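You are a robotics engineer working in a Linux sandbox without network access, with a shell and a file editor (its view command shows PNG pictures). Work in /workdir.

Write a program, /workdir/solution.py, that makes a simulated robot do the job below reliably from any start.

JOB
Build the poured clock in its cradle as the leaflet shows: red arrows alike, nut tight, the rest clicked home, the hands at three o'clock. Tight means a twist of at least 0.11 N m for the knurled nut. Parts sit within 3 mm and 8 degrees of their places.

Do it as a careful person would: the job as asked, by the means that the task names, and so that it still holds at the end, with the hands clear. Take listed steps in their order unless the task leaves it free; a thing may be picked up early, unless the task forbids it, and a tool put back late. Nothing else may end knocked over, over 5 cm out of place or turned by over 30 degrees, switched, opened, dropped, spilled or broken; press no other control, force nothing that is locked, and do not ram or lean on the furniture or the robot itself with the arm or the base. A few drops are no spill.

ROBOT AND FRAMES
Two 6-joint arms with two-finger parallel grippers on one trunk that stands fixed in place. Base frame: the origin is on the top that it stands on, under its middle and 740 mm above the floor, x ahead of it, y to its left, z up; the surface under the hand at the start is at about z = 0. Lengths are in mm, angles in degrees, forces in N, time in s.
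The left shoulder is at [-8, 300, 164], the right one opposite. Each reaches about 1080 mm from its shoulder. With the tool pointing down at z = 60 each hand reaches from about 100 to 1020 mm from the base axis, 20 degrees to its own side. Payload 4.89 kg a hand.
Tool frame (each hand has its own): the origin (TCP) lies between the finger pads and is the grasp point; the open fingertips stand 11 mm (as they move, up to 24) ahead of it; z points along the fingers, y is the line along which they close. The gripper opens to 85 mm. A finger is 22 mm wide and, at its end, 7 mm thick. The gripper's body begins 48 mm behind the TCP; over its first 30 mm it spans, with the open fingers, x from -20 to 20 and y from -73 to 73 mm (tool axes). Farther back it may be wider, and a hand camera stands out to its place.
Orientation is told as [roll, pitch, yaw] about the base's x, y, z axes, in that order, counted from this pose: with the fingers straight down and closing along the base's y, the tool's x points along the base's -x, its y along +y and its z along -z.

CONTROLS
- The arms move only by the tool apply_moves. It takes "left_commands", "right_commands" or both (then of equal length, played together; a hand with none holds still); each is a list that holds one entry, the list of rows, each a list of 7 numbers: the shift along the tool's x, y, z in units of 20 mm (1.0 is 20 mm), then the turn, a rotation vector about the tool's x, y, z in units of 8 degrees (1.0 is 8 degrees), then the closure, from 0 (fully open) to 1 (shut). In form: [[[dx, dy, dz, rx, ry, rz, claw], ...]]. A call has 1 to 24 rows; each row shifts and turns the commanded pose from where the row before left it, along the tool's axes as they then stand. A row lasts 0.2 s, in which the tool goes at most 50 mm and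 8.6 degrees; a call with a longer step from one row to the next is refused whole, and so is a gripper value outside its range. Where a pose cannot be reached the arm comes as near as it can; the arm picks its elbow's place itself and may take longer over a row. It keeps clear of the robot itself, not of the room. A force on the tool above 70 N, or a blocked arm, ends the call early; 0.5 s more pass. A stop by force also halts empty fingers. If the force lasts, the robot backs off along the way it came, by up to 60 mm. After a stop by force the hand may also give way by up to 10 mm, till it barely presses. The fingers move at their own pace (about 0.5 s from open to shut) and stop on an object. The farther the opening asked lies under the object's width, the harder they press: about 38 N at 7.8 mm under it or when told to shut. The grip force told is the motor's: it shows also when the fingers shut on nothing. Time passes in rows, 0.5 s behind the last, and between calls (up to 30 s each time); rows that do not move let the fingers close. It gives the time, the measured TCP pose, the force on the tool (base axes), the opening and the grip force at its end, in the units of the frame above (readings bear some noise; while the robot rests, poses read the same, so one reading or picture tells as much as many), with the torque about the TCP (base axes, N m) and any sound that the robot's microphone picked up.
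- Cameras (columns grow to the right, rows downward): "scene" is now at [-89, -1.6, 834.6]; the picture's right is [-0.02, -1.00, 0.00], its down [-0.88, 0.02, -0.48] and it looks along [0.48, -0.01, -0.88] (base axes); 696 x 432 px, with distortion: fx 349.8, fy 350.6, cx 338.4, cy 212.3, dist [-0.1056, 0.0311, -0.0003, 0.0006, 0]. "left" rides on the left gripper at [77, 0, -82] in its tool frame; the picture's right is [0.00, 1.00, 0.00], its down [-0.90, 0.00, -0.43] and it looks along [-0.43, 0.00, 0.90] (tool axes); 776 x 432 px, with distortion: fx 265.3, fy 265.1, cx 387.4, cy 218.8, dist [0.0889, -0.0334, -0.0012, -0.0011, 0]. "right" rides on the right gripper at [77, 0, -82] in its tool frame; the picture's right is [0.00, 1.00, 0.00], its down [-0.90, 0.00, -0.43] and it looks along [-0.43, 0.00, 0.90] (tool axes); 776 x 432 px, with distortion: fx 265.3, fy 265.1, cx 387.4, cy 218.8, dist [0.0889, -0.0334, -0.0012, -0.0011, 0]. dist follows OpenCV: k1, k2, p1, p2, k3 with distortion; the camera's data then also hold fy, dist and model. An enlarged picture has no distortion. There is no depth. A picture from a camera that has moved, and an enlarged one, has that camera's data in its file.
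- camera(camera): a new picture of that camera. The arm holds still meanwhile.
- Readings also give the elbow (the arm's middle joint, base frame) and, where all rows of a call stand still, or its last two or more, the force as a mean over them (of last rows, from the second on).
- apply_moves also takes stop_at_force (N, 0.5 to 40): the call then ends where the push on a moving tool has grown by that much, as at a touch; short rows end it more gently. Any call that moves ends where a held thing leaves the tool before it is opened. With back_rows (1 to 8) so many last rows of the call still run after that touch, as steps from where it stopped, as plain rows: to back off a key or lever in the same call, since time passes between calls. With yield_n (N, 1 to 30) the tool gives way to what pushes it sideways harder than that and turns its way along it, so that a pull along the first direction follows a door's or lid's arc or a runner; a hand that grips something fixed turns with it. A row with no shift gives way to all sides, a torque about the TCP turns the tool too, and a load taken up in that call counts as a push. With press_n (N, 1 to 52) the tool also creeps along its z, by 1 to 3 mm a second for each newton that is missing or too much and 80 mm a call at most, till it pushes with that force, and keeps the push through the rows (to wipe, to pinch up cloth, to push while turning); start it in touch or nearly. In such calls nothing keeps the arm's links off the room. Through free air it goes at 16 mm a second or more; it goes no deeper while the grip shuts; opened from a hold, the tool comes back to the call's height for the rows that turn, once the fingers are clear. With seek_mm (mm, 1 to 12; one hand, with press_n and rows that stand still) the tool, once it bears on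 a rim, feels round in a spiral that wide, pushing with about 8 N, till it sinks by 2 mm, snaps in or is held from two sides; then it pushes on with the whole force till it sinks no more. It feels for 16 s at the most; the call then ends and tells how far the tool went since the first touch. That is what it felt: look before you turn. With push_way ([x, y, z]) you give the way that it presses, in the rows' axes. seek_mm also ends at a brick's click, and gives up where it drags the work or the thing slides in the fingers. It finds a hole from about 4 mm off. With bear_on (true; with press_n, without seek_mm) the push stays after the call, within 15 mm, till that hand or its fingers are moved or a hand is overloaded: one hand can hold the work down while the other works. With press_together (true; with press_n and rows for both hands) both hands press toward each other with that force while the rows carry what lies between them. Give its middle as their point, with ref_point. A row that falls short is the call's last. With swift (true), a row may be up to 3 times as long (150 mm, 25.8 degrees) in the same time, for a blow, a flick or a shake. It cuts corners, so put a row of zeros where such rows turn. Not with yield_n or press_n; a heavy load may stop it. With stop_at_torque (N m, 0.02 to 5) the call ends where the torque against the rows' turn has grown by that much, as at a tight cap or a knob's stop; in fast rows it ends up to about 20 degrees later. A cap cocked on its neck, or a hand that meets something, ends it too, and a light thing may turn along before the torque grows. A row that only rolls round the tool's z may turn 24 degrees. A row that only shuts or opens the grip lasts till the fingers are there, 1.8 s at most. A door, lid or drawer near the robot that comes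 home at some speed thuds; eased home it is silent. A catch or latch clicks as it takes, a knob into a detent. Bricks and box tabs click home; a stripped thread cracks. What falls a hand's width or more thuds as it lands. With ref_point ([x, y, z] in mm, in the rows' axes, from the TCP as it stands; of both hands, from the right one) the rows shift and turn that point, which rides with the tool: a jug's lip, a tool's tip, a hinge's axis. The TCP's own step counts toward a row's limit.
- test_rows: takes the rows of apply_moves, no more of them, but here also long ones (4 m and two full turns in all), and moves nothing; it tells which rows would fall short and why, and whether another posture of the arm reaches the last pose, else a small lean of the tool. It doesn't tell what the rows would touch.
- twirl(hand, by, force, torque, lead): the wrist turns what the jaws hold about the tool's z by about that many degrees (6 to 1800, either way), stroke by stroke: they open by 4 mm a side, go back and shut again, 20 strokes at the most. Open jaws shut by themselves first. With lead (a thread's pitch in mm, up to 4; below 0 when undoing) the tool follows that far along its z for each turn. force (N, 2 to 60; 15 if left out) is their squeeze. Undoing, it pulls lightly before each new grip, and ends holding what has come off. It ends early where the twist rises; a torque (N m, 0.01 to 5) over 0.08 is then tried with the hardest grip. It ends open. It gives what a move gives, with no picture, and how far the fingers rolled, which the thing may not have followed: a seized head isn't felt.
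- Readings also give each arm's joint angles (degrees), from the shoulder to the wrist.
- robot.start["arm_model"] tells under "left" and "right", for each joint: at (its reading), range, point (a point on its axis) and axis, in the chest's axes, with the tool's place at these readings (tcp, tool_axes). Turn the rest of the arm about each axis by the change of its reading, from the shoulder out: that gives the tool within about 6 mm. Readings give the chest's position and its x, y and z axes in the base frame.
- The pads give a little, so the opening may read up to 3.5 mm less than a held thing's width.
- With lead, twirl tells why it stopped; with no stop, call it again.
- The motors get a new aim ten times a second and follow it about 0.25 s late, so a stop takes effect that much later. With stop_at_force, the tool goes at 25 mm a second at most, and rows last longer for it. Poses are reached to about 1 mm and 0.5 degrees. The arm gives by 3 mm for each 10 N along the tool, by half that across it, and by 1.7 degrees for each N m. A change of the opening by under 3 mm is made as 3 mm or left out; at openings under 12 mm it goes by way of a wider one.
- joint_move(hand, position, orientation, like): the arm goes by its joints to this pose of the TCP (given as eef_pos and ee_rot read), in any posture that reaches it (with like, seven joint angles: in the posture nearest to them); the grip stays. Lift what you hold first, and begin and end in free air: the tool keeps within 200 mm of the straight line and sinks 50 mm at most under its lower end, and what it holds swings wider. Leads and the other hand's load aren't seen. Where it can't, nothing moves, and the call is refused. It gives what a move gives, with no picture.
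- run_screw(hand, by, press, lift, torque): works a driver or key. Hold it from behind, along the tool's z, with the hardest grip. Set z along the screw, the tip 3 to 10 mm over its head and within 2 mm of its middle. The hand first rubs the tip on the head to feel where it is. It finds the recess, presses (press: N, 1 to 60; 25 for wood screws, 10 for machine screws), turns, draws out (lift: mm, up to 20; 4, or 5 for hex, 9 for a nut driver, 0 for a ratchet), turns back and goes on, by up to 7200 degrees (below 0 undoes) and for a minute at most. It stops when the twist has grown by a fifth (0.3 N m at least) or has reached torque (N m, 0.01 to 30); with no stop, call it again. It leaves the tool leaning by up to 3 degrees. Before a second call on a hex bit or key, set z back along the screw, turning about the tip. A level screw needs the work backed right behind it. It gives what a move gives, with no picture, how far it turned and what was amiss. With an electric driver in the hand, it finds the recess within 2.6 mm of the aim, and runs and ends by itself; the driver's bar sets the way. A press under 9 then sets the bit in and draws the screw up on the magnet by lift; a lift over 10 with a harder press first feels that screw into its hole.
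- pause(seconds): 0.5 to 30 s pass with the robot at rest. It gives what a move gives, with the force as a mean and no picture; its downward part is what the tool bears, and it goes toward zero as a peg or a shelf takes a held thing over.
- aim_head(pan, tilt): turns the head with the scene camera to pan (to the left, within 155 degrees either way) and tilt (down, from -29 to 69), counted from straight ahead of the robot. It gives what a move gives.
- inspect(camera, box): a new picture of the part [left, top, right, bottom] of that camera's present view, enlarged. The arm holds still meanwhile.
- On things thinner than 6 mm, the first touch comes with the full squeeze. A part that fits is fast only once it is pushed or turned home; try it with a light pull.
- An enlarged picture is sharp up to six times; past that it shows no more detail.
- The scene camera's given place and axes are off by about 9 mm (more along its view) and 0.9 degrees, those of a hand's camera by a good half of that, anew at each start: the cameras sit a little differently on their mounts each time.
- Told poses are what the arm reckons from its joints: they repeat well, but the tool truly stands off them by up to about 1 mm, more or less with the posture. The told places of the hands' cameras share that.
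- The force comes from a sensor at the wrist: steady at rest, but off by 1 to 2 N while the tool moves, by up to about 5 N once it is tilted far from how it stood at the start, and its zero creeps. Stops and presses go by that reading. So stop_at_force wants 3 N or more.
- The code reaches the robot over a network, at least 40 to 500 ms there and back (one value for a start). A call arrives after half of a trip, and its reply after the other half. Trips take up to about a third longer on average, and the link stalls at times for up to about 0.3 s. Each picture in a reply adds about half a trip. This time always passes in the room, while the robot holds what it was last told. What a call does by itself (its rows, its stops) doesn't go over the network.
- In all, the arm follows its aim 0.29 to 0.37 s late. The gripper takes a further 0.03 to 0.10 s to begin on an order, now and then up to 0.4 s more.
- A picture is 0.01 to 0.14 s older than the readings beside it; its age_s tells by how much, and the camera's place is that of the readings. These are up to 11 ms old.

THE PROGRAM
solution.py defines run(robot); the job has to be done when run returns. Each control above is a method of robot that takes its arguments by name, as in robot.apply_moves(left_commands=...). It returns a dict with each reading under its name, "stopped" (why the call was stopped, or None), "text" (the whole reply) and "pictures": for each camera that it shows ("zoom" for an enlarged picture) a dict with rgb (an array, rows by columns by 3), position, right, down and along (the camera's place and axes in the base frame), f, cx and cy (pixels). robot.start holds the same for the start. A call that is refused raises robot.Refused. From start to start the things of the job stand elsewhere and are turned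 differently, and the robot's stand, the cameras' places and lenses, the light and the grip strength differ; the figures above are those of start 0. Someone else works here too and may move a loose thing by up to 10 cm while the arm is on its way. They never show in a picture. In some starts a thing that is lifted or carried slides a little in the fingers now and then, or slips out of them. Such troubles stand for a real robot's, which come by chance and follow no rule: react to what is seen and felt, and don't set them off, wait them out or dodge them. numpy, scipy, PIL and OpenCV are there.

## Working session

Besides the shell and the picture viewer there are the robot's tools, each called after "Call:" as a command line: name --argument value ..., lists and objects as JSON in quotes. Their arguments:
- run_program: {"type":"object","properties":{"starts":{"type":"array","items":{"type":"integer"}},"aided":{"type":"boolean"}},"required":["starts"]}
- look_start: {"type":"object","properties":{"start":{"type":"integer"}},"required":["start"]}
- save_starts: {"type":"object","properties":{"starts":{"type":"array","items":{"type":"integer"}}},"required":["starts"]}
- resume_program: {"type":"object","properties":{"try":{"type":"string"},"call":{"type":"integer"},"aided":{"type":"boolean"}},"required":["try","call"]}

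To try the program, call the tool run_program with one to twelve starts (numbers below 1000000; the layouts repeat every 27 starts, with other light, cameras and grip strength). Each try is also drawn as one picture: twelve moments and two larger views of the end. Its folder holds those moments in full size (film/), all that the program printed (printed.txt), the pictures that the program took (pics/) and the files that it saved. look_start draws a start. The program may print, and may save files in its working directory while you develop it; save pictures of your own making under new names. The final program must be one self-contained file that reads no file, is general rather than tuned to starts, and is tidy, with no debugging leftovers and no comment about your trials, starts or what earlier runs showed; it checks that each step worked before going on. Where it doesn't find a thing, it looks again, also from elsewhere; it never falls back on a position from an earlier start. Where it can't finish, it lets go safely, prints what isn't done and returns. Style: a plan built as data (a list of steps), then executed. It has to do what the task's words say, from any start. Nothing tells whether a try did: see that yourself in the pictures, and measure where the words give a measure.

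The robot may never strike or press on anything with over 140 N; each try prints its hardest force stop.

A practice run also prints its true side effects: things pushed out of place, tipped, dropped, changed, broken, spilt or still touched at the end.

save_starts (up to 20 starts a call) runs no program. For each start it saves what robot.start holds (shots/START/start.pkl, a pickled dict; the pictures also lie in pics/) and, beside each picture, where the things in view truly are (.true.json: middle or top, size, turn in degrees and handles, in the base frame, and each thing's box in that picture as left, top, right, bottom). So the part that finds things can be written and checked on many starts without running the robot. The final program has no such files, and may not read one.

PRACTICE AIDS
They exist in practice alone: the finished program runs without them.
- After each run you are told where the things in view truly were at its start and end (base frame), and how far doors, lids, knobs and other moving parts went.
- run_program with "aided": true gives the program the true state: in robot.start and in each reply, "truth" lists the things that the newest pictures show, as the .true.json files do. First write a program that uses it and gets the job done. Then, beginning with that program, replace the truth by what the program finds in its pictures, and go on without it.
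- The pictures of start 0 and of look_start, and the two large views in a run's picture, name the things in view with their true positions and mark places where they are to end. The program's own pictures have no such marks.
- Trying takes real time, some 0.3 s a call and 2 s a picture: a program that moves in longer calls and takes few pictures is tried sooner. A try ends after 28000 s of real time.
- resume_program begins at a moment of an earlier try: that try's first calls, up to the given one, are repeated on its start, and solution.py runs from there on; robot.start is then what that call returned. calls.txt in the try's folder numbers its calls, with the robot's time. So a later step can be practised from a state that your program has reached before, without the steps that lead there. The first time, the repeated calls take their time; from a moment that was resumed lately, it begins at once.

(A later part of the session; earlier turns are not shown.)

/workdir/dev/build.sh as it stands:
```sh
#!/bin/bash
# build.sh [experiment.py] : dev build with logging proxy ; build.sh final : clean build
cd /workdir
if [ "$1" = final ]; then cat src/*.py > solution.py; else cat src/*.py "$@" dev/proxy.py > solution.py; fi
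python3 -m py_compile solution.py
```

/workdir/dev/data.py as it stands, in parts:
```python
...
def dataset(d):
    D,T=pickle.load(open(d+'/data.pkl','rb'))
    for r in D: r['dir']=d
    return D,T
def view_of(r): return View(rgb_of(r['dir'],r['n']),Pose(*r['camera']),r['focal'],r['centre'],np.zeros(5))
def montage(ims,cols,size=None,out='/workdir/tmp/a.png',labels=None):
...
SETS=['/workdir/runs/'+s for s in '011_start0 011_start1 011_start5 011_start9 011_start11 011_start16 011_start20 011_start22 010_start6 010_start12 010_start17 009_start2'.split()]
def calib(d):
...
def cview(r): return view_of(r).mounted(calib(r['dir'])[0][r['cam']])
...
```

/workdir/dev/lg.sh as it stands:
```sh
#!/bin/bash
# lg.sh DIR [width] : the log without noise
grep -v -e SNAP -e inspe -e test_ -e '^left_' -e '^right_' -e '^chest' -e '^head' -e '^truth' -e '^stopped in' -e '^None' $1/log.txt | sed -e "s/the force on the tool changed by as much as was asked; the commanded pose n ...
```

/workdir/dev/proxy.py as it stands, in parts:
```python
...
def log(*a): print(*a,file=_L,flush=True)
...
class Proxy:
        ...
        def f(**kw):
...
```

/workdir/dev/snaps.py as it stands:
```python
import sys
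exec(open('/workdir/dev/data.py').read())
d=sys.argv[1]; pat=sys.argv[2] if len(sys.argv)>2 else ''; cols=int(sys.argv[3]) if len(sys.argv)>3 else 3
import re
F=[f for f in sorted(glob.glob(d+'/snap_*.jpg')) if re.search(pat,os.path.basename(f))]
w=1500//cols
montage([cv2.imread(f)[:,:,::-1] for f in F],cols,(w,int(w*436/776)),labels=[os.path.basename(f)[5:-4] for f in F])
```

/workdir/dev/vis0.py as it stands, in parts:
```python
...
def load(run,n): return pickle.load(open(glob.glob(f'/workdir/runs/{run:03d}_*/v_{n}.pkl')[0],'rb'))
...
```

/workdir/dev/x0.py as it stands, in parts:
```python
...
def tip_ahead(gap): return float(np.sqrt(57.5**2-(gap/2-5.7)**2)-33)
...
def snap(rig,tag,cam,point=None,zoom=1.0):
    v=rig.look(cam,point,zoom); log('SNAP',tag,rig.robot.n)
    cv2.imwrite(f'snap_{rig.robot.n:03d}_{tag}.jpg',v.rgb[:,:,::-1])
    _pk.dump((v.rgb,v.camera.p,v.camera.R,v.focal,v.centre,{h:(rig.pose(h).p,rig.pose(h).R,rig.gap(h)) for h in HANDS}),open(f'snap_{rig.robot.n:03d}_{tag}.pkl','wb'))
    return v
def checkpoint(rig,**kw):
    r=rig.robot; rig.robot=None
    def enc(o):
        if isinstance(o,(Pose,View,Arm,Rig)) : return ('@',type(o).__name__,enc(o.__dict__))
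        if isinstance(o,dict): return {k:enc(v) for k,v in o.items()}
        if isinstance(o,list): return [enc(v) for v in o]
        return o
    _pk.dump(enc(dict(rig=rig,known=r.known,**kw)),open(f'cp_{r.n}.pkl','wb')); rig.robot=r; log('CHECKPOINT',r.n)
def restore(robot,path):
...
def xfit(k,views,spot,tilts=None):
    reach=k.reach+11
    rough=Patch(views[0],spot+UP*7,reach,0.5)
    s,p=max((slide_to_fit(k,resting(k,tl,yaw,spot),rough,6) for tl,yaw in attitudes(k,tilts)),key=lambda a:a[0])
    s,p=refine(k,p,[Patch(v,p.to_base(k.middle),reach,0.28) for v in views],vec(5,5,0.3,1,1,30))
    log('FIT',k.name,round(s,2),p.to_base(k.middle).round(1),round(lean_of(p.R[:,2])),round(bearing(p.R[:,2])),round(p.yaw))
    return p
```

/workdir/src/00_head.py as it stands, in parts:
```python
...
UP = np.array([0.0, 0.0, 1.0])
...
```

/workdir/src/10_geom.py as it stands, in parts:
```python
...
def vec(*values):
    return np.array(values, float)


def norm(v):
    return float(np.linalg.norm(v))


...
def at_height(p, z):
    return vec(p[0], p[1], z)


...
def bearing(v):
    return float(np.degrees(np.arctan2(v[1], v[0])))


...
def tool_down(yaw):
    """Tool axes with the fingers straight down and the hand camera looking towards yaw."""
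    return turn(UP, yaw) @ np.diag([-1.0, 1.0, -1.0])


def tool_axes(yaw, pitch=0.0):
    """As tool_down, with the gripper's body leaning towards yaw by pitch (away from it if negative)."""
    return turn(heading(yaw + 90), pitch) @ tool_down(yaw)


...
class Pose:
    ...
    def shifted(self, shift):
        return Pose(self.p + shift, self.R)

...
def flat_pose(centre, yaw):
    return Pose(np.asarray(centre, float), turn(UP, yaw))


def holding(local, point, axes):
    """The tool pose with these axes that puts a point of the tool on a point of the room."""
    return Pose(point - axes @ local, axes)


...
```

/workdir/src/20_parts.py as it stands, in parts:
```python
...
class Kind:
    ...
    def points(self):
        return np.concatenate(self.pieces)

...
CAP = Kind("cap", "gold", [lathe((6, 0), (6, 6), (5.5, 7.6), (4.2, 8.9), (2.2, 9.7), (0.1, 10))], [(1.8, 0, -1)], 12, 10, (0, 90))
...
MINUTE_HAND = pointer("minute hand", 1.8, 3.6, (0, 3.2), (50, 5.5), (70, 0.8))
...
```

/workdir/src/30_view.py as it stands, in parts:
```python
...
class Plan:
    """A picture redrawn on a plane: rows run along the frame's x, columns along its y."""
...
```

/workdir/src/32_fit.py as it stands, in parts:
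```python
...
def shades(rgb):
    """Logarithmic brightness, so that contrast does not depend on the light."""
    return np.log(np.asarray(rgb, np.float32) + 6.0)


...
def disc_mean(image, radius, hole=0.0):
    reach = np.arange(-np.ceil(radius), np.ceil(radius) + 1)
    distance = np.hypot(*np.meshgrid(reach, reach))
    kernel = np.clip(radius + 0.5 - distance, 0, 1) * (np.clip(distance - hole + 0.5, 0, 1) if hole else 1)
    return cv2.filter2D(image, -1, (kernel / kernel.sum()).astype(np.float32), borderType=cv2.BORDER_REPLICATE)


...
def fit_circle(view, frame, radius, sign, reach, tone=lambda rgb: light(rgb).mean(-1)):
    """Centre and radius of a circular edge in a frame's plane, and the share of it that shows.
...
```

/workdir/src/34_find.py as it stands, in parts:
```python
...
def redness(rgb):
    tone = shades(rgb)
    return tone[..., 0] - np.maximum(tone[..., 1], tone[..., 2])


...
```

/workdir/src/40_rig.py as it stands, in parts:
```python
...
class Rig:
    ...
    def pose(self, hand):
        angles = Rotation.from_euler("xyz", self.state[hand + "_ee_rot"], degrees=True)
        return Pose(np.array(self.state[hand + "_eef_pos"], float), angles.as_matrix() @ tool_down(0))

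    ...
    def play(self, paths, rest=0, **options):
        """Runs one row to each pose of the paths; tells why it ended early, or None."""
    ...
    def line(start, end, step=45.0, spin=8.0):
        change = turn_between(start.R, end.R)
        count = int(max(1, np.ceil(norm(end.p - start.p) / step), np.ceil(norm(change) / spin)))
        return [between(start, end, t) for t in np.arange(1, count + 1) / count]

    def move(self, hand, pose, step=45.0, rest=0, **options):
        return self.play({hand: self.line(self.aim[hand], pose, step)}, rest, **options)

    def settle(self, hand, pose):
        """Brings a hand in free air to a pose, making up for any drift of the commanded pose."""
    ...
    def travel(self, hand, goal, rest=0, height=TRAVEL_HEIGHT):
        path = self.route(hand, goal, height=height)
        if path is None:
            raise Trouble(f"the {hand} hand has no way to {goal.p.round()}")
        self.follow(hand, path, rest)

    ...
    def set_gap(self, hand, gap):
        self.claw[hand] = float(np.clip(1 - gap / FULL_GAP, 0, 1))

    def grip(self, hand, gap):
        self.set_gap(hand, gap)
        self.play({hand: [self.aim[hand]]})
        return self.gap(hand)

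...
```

View /workdir/tmp/a.png

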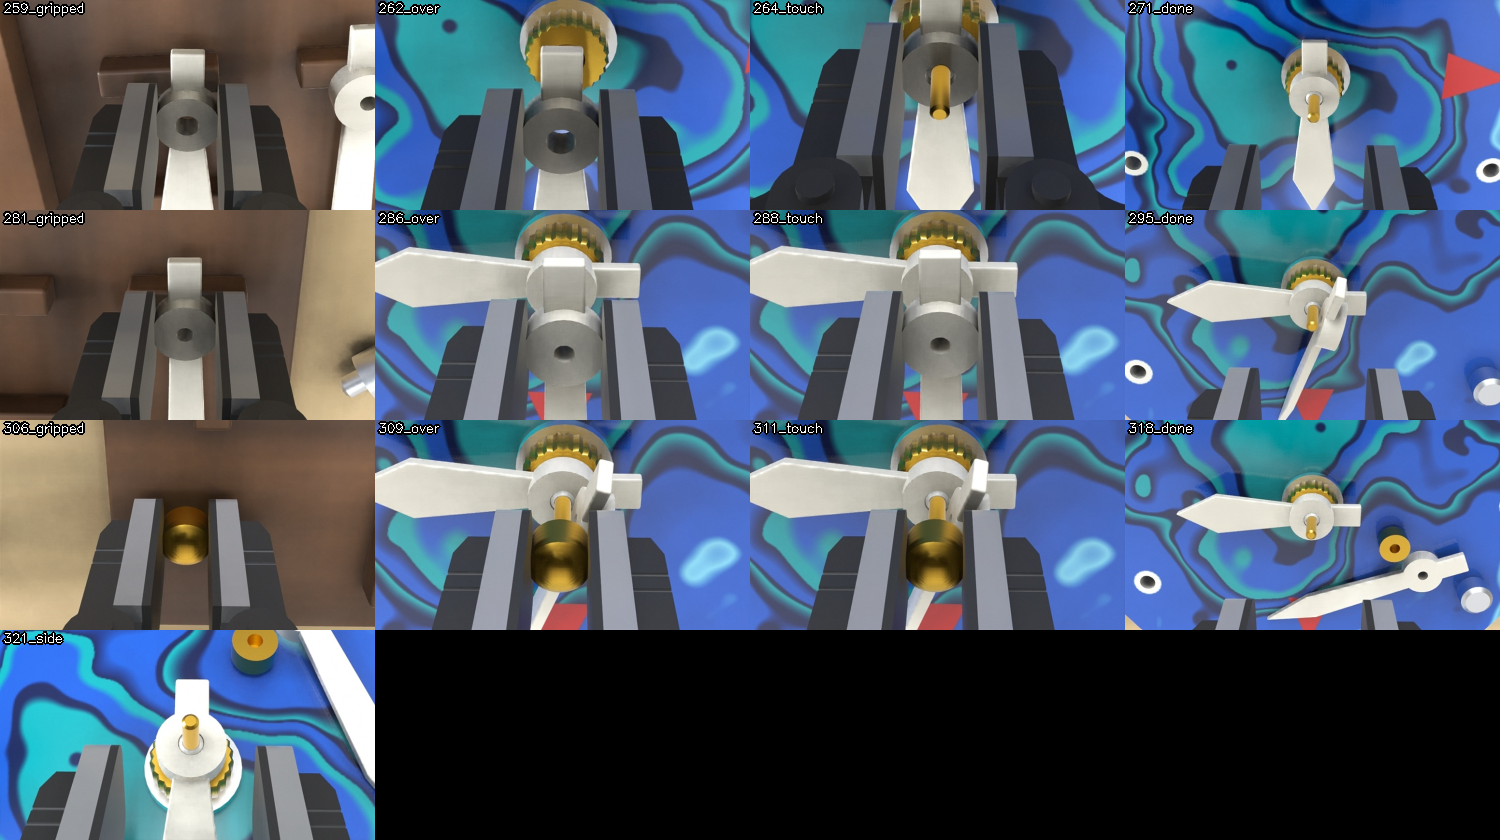

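```bash
cd /workdir
cat > dev/e14.py <<'E'
def run(robot):
    d=restore(robot,'/workdir/runs/019_start0/cp_286.pkl'); rig=d['rig']; cr=d['cr']; c=d['c']; f=d['f']
    def up(h,dz):
        rig.move(h,rig.aim[h].shifted(UP*dz),rest=2); rig.aim[h]=rig.pose(h)
    h='right'
    rack=cr.p-vec(45,220,0); c=f.p
    for kind,w,z,yaw in ((MINUTE_HAND,rack+vec(145,18,12),89,0),(CAP,rack+vec(141,-60,4),95.5,None)):
        N=Pose(at_height(c,z+tip_ahead(kind.width)+1.2),tool_down(yaw or 0))
        A=N.shifted(UP*(104-z))
        if kind is CAP:
            rig.set_gap(h,28)
            rig.travel(h,holding(vec(0,0,90),w,tool_down(0)),rest=2); v1=snap(rig,'part',h,w,2.5)
            p=xfit(kind,[v1],w,[0]); y0=p.yaw if yaw is not None else 0
            def G(p): return Pose(p.p+UP*(tip_ahead(kind.width)+1.2),tool_down(p.yaw if yaw is not None else 0))
            rig.move(h,G(p).shifted(UP*12),rest=1); rig.settle(h,G(p).shifted(UP*12))
            log(rig.move(h,G(p),stop_at_force=6)); rig.grip(h,0); snap(rig,'gripped',h,p.p,4)
            A=A.shifted(vec(-0.5,1,0)); N=N.shifted(vec(-0.5,1,0))
            rig.travel(h,A,rest=2); rig.settle(h,A); snap(rig,'over',h,at_height(c,100),5)
        checkpoint(rig,cr=cr,c=c,f=f)
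        log(rig.move(h,N.shifted(-UP*3),step=3,stop_at_force=4)); snap(rig,'touch',h,at_height(c,100),5)
        rig.play({h:[rig.aim[h]]*4},press_n=9,seek_mm=4); snap(rig,'seek',h,at_height(c,100),5)
        checkpoint(rig,cr=cr,c=c,f=f)
        rig.play({h:[rig.aim[h]]*8},press_n=18)
        rig.play({h:[rig.aim[h]]*5},press_n=3)
        rig.grip(h,26); up(h,50); snap(rig,'done',h,at_height(c,95),4)
    rig.travel(h,holding(vec(0,0,40),at_height(c,90),tool_axes(-90,-40)),rest=2); snap(rig,'side',h,at_height(c,90),5)
    checkpoint(rig,cr=cr,c=c,f=f)
E
dev/build.sh dev/x0.py dev/e14.py
```

```text
(no output)
```

Call:
resume_program --try "runs/019_start0" --call 286 --aided true

```text
start 0: the program ran to its end; ended at 558 s after 32 calls; force stops 0; side effects: none; picture: runs/020_start0/film.png
truly, at the start (base frame, mm): clock movement middle [157.0, 144.0, 28.0], turned -74.0 degrees; poured clock face middle [344.0, 283.0, 65.0], turned -11.0 degrees; dial washer middle [360.0, -265.0, 14.0], turned -90.0 degrees; knurled nut middle [352.0, -312.0, 4.0], turned -61.0 degrees; large hour marker middle [408.0, -332.0, 8.0], turned -133.0 degrees; large hour marker middle [106.0, 6.0, 8.0], turned 92.0 degrees; large hour marker middle [109.0, -186.0, 8.0], turned -10.0 degrees; large hour marker middle [306.0, -119.0, 8.0], turned 106.0 degrees; small hour marker middle [52.0, -119.0, 7.0], turned -35.0 degrees; small hour marker middle [297.0, -48.0, 16.0], turned -110.0 degrees; small hour marker middle [158.0, -154.0, 7.0], turned -91.0 degrees; small hour marker middle [191.0, -95.0, 7.0], turned 126.0 degrees; small hour marker middle [362.0, -397.0, 7.0], turned 146.0 degrees; small hour marker middle [461.0, -187.0, 7.0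], turned -142.0 degrees; small hour marker middle [457.0, -31.0, 7.0], turned 172.0 degrees; small hour marker middle [306.0, -367.0, 7.0], turned 0.0 degrees
truly, at the end (base frame, mm): clock movement middle [311.0, 9.0, 72.0], turned 180.0 degrees; poured clock face middle [311.0, 9.0, 64.0], turned -91.0 degrees; dial washer middle [311.0, 10.0, 70.0], turned -91.0 degrees; knurled nut middle [311.0, 9.0, 76.0], turned -164.0 degrees; large hour marker middle [408.0, -332.0, 8.0], turned -133.0 degrees; large hour marker middle [106.0, 6.0, 8.0], turned 92.0 degrees; large hour marker middle [109.0, -186.0, 8.0], turned -10.0 degrees; large hour marker middle [306.0, -119.0, 8.0], turned 106.0 degrees; small hour marker middle [52.0, -119.0, 7.0], turned -35.0 degrees; small hour marker middle [158.0, -154.0, 7.0], turned -91.0 degrees; small hour marker middle [191.0, -95.0, 7.0], turned 126.0 degrees; small hour marker middle [381.0, 48.0, 70.0], turned -100.0 degrees; small hour marker middle [461.0, -187.0, 7.0], turned -142.0 degrees; small hour marker middle [352.0, 78.0, 70.0], turned -79.0 degrees; short hour hand middle [311.0, -7.0, 85.0], turned -90.0 degrees; long minute hand middle [337.0, 10.0, 92.0], turned -90.0 degrees
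real 67 s
```

```bash
cd /workdir && dev/lg.sh runs/020_start0 400 | grep -e press -e saf -e FIT -e CENTRE -e CHECK -e heard| sed -e 's/ r\[[^]]*\]//' -e 's/apply t=//'; python3 dev/snaps.py runs/020_start0 'seek|over|touch|done|side' 4
```

```text
CHECKPOINT 286
287 513.2 {'saf': 4} R7 p[309.5 11.2 126.7] F[-0.4 0.3 0.3] g16.1/38 stopped in row 4 (right hand): TOUCH
289 517.2 {'press_n': 9, 'seek_mm': 4} R4 p[308.1 10.9 114.6] F[-0.9 -0.4 5.7] g16.1/37 the right tool went since the first touch: [-1.5, -0.1, -11.9]|heard: snap|stopped in row 4 (right hand): it sank and bears again, or is held from two sides; the commanded pose is now the measured one
CHECKPOINT 290
291 519.7 {'press_n': 18} R8 p[308.7 11.0 111.9] F[-2.6 -2.3 15.0] g16.1/38 
292 521.5 {'press_n': 3} R5 p[308.4 10.9 111.9] F[0.9 -0.0 5.2] g16.1/38 
FIT cap 0.92 [ 406.1 -269.9    9.1] 0 -12 -1
300 530.5 {'saf': 6} R1 p[406.1 -269.8 30.3] F[-0.3 0.4 -0.1] g28.8/0 
CHECKPOINT 306
307 538.4 {'saf': 4} R4 p[308.9 11.4 125.9] F[1.0 -0.6 -0.7] g11.5/38 stopped in row 4 (right hand): TOUCH
309 545.2 {'press_n': 9, 'seek_mm': 4} R4 p[311.4 9.6 123.2] F[-0.2 -1.2 7.5] g11.5/38 the right tool went since the first touch: [2.2, -1.9, 0.2]|stopped in row 4 (right hand): it sank and bears again, or is held from two sides; the commanded pose is now the measured one
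CHECKPOINT 310
311 547.7 {'press_n': 18} R8 p[311.5 10.0 122.0] F[-3.7 -2.2 16.4] g11.5/38 
312 549.5 {'press_n': 3} R5 p[311.6 9.9 122.3] F[-1.6 0.2 6.0] g11.5/38 
CHECKPOINT 318
```

View /workdir/tmp/a.png

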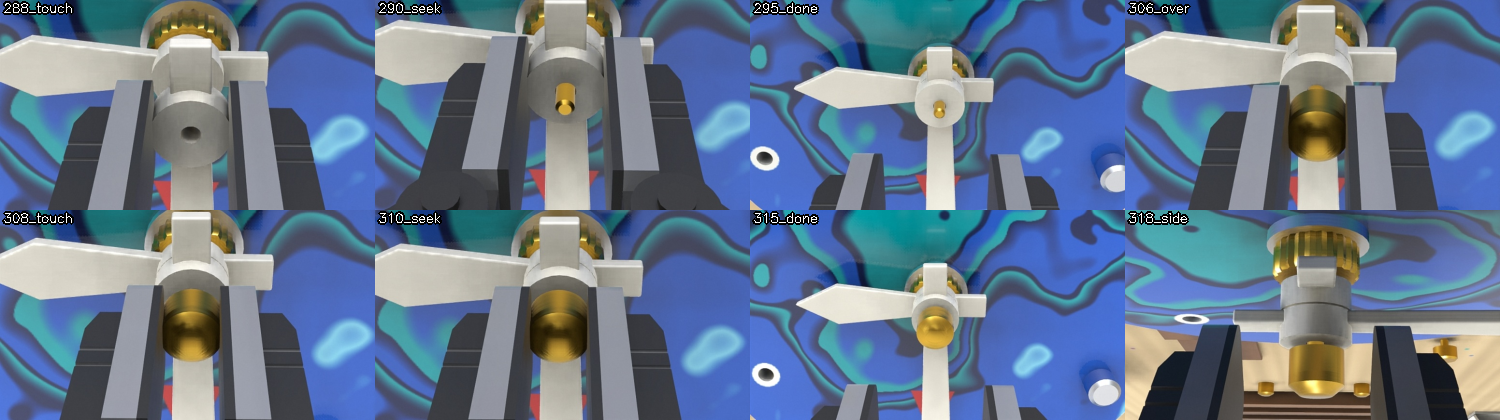

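```bash
cd /workdir
python3 - <<'E'
exec(open('/workdir/dev/data.py').read())
ims=[];L=[]
for d,idx in zip(SETS,(1,5,6,7,2,8,6,5,1,7,6,4)):
    D,T=dataset(d); S=[r for r in D if r['tag']=='survey']
    r=S[min(idx,len(S)-1)]; ims.append(view_of(r).rgb); L.append(d[-7:]+str(r['target']))
montage(ims,3,(520,290),labels=L)
E
```

```text
Traceback (most recent call last):
  File "<stdin>", line 5, in <module>
IndexError: list index out of range
```

View /workdir/tmp/a.png

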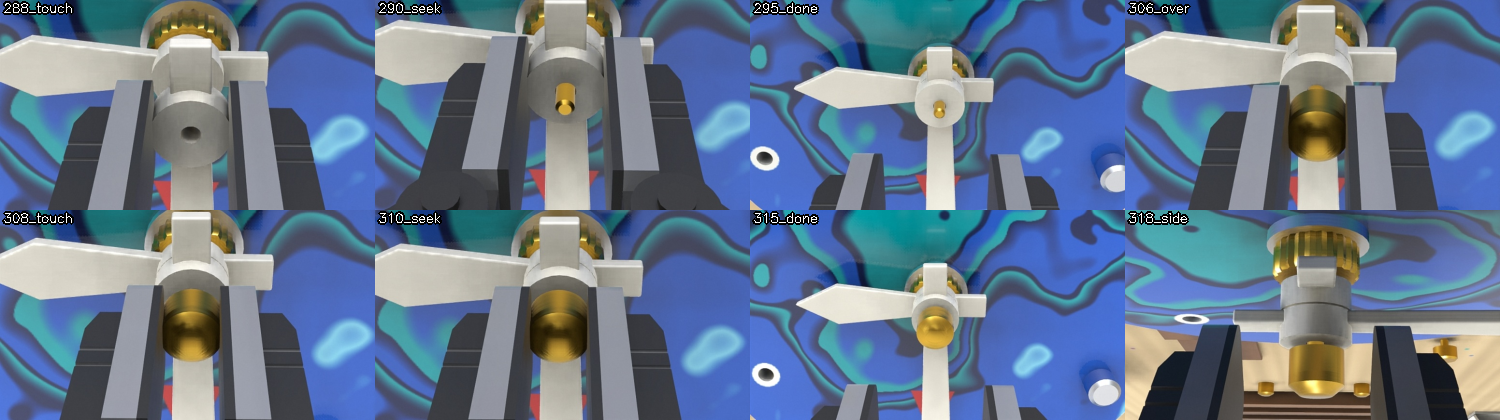

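```bash
cd /workdir && python3 - <<'E'
exec(open('/workdir/dev/data.py').read())
ims=[];L=[]
for d,idx in zip(SETS,(1,5,6,7,2,8,6,5,1,7,6,4)):
    D,T=dataset(d); S=[r for r in D if r['tag']=='survey']; print(d[-10:],len(S),end='; ')
    if not S: continue
    r=S[min(idx,len(S)-1)]; ims.append(view_of(r).rgb); L.append(d[-7:]+str(tuple(map(int,r['target']))))
montage(ims[:9],3,(520,290),labels=L)
# census of attitudes over all layouts
import json,collections
C=collections.Counter(); miss=0
for s in range(27):
    T={}
    for f in glob.glob(f'shots/{s}/pics/*.true.json'):
        for t in json.load(open(f))['things']: T[(t['name'],tuple(t['centre']))]=t
    for t in T.values(): C[(t['name'],round(t['tilt']/10)*10)]+=1
print(); print(sorted(C.items()))
E
```

```text
011_start0 10; 011_start1 10; 011_start5 10; 011_start9 10; 11_start11 10; 11_start16 10; 11_start20 10; 11_start22 10; 010_start6 10; 10_start12 10; 10_start17 10; 009_start2 0; 
[(('centre cap', 0), 3), (('clock movement', 0), 26), (('corner cap', 0), 4), (('dial washer', 0), 11), (('dial washer', 20), 5), (('dial washer', 30), 5), (('dial washer', 40), 6), (('drying block', 0), 1), (('knurled nut', 0), 26), (('large hour marker', 0), 100), (('large hour marker', 40), 1), (('large hour marker', 90), 1), (('large hour marker', 180), 2), (('leaflet', 0), 3), (('long minute hand', 0), 5), (('long minute hand', 10), 1), (('poured clock face', 0), 27), (('short hour hand', 0), 14), (('small hour marker', 60), 1), (('small hour marker', 90), 188), (('small hour marker', 180), 2)]
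```

View /workdir/tmp/a.png

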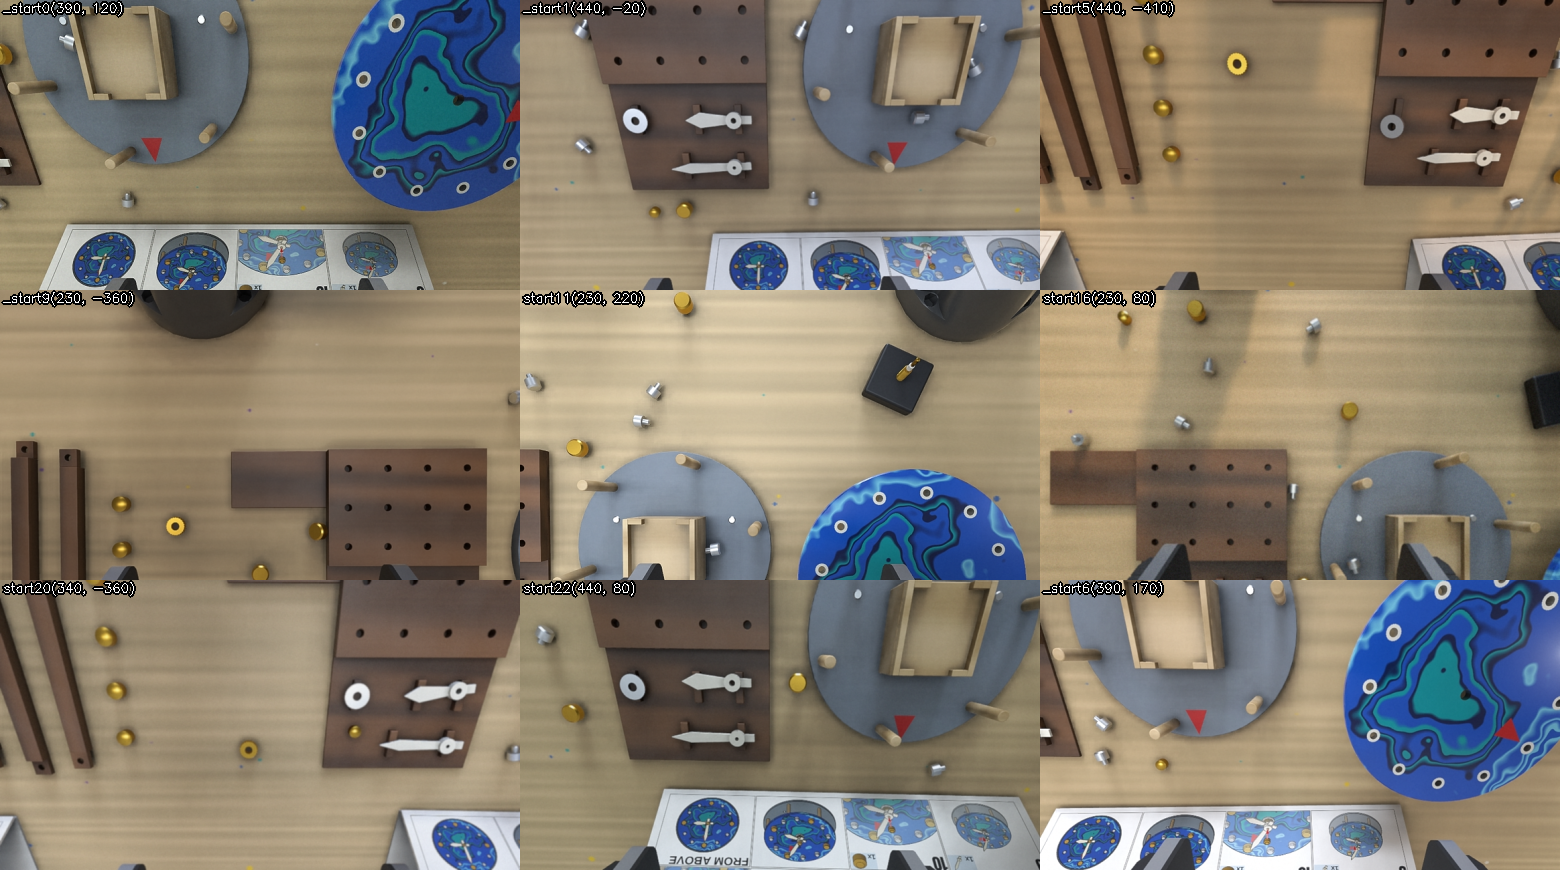

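```bash
cd /workdir && python3 - <<'E'
exec(open('/workdir/dev/data.py').read())
ims=[];L=[]
for d in SETS[:3]:
    D,T=dataset(d); m,rack=calib(d)
    r=[r for r in D if r['tag']=='scene2'][0]; ims.append(view_of(r).rgb)
    for r in D:
        if r['tag']=='cradle': ims.append(view_of(r).rgb)
montage(ims,3,(520,290))
# leaflet, other kit in truth
for d in SETS[:11]:
    D,T=dataset(d); m,rack=calib(d); cr=rack.p+vec(45,220,-14)
    print(d[-7:],cr[:2].round(),[(t['name'][:7],(vec(*t['centre'])-cr).round().tolist(),t['size'],t['yaw']) for t in T if t['name'] in('leaflet',)], [(vec(*t['centre'])-cr)[:2].round().tolist() for t in T if t['name'] in('drying block','poured clock face')])
print({t['name']:(t['size'],t['foot_top_z']) for d in SETS[:11] for t in dataset(d)[1]})
E
```

```text
_start0 [309.  10.] [] [[35.0, 273.0]]
_start1 [360. 110.] [] [[65.0, 262.0]]
_start5 [360. -40.] [] [[-39.0, 301.0]]
_start9 [360.  10.] [] [[35.0, 218.0]]
start11 [359. 110.] [] [[22.0, 229.0]]
start16 [360. 210.] [] [[56.0, 189.0]]
start20 [260.  11.] [] [[61.0, 242.0]]
start22 [360. 210.] [] [[36.0, 309.0]]
_start6 [310.  60.] [('leaflet', [287.0, 24.0, 133.0], [420.0, 193.0, 265.0], -89.0)] [[50.0, 244.0], [50.0, 244.0]]
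start12 [310.  60.] [] [[48.0, 283.0]]
start17 [360. -40.] [] [[-54.0, 212.0]]
{'clock movement': ([56.0, 56.0, 56.0], [0.0, 57.0]), 'poured clock face': ([200.0, 200.0, 9.0], [60.0, 69.0]), 'dial washer': ([24.0, 24.0, 3.0], [3.0, 17.0]), 'knurled nut': ([20.0, 20.0, 8.0], [0.0, 8.0]), 'large hour marker': ([18.0, 18.0, 16.0], [0.0, 17.0]), 'small hour marker': ([13.0, 13.0, 16.0], [0.0, 13.0]), 'short hour hand': ([68.0, 16.0, 6.0], [12.0, 19.0]), 'long minute hand': ([16.0, 88.0, 6.0], [12.0, 19.0]), 'centre cap': ([12.0, 12.0, 10.0], [0.0, 10.0]), 'short frame rail': ([234.0, 18.0, 14.0], [0.0, 14.0]), 'corner cap': ([16.0, 16.0, 12.0], [0.0, 12.0]), 'drying block': ([100.0, 100.0, 60.0], [0.0, 60.0]), 'leaflet': ([420.0, 193.0, 265.0], [0.0, 265.0]), 'long frame rail': ([254.0, 18.0, 14.0], [0.0, 14.0])}
```

View /workdir/tmp/a.png

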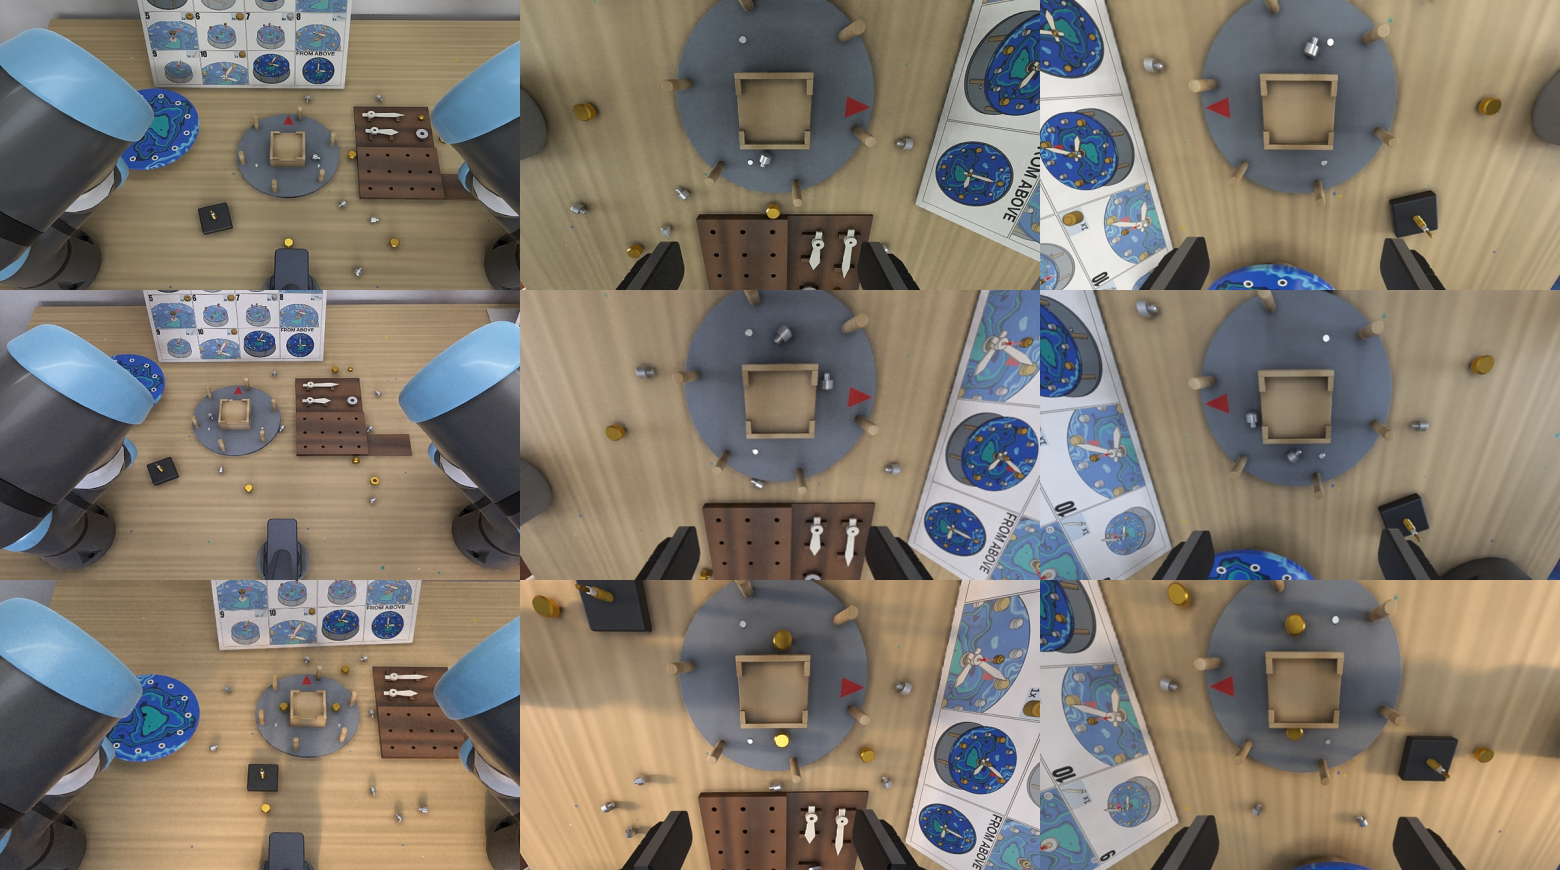

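```bash
cd /workdir && python3 - <<'E'
exec(open('/workdir/dev/data.py').read())
def blueness(rgb):
    tone = shades(rgb)
    return tone[..., 2] - tone[..., 0]
def cradle_in(view, around, half, step=3.0):
    plan = Plan(view, around, half, step)
    tone = blueness(plan.rgb)
    plate = disc_mean(tone, 98 / step, 60 / step)
    response = plate - np.maximum(disc_mean(tone, 24 / step), disc_mean(tone, 125 / step, 110 / step))
    return plan.points[np.unravel_index(response.argmax(), response.shape)], response.max()
ims=[]
for d in SETS[:11]:
    D,T=dataset(d); m,rack=calib(d); cr=rack.p+vec(45,220,-14); true=vec(round((cr[0]-10)/50)*50+10,round((cr[1]-10)/50)*50+10,0)
    r=[r for r in D if r['tag']=='scene2'][0]; p,s=cradle_in(view_of(r),flat_pose(vec(330,50,9),0),(250,400))
    o=f'{d[-7:]} rack {(cr-true)[:2]} {rack.yaw:.1f} rough {(p-true)[:2]} {s:.2f}'
    for r in D:
        if r['tag']=='cradle':
            v=cview(r); c,rad,sh=fit_circle(v,flat_pose(p,0),103.8,-1,24,blueness); c,rad,sh=fit_circle(v,flat_pose(c,0),103.8,-1,4,blueness)
            pl=Plan(v,flat_pose(c,0),105,0.5); red=redness(pl.rgb); rr=np.linalg.norm(pl.points-c,axis=-1)
            ring=(rr>70)&(rr<102); red=cv2.GaussianBlur(red,(0,0),1)*ring; w=red>0.65*red.max()
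            yaw=bearing(pl.points[w].mean(0)-c)
            o+=f' | {(c-true)[:2]} r{rad:.1f} {sh:.2f} y{yaw:.1f} n{w.sum()}'
            if len(ims)<2: ims.append(Plan(v,flat_pose(true+UP*9,0),110,0.3).rgb)
    print(o)
for im in ims:
    for k in range(-100,101,20):
        u=int(366+k/0.3); cv2.line(im,(u,0),(u,8),(255,0,255)); cv2.line(im,(0,u),(8,u),(255,0,255))
montage(ims,2)
E
```

```text
_start0 rack [-0.5   0.41] -0.1 rough [ -7. -17.] 0.46 | [0.22 1.42] r103.6 0.79 y-0.3 n963 | [-0.74  0.46] r103.8 0.85 y-0.0 n958
_start1 rack [0.16 0.18] 0.1 rough [15.  3.] 0.43 | [-0.48  0.94] r103.7 0.83 y0.0 n916 | [-0.12 -0.66] r103.6 0.88 y0.4 n919
_start5 rack [-0.13  0.1 ] -0.0 rough [-3.  0.] 0.42 | [0.12 0.58] r103.7 0.85 y-0.3 n963 | [-0.22 -0.15] r103.9 0.79 y0.0 n957
_start9 rack [ 0.14 -0.17] 0.2 rough [ -9. -11.] 0.43 | [0.13 0.3 ] r103.7 0.90 y0.1 n930 | [ 0.21 -0.54] r103.7 0.81 y0.4 n972
start11 rack [-0.53 -0.02] -0.1 rough [-27. -15.] 0.41 | [-23.43 -25.85] r104.4 0.50 y11.1 n38 | [-30.57 -23.77] r106.4 0.40 y-134.4 n86
start16 rack [-0.02 -0.22] 0.3 rough [18.  8.] 0.38 | [-0.44  0.24] r103.8 0.85 y-1.1 n636 | [ 0.09 -0.19] r103.8 0.79 y-0.5 n751
start20 rack [-0.07  0.57] -0.1 rough [-14.   1.] 0.43 | [-0.48  0.22] r103.7 0.85 y-0.2 n938 | [-0.21  0.92] r103.9 0.79 y-0.1 n875
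start22 rack [-0.37 -0.08] 0.1 rough [ 27. -10.] 0.33 | [-0.82  0.08] r103.9 0.81 y-0.0 n916 | [ 0.   -0.32] r103.9 0.81 y0.1 n927
_start6 rack [-0.32 -0.13] -0.1 rough [ 11. -13.] 0.44 | [-0.55 -0.33] r103.7 0.77 y-0.2 n954 | [-0.13 -0.1 ] r103.8 0.85 y-0.1 n938
start12 rack [0.11 0.07] -0.3 rough [-7. 26.] 0.40 | [0.5  0.47] r103.6 0.81 y-0.5 n900 | [0.2  0.06] r103.7 0.85 y-0.2 n905
start17 rack [-0.49 -0.41] -0.1 rough [18.  3.] 0.40 | [-0.59  0.3 ] r103.8 0.85 y-0.2 n947 | [-0.44 -1.02] r103.6 0.90 y0.2 n949
```

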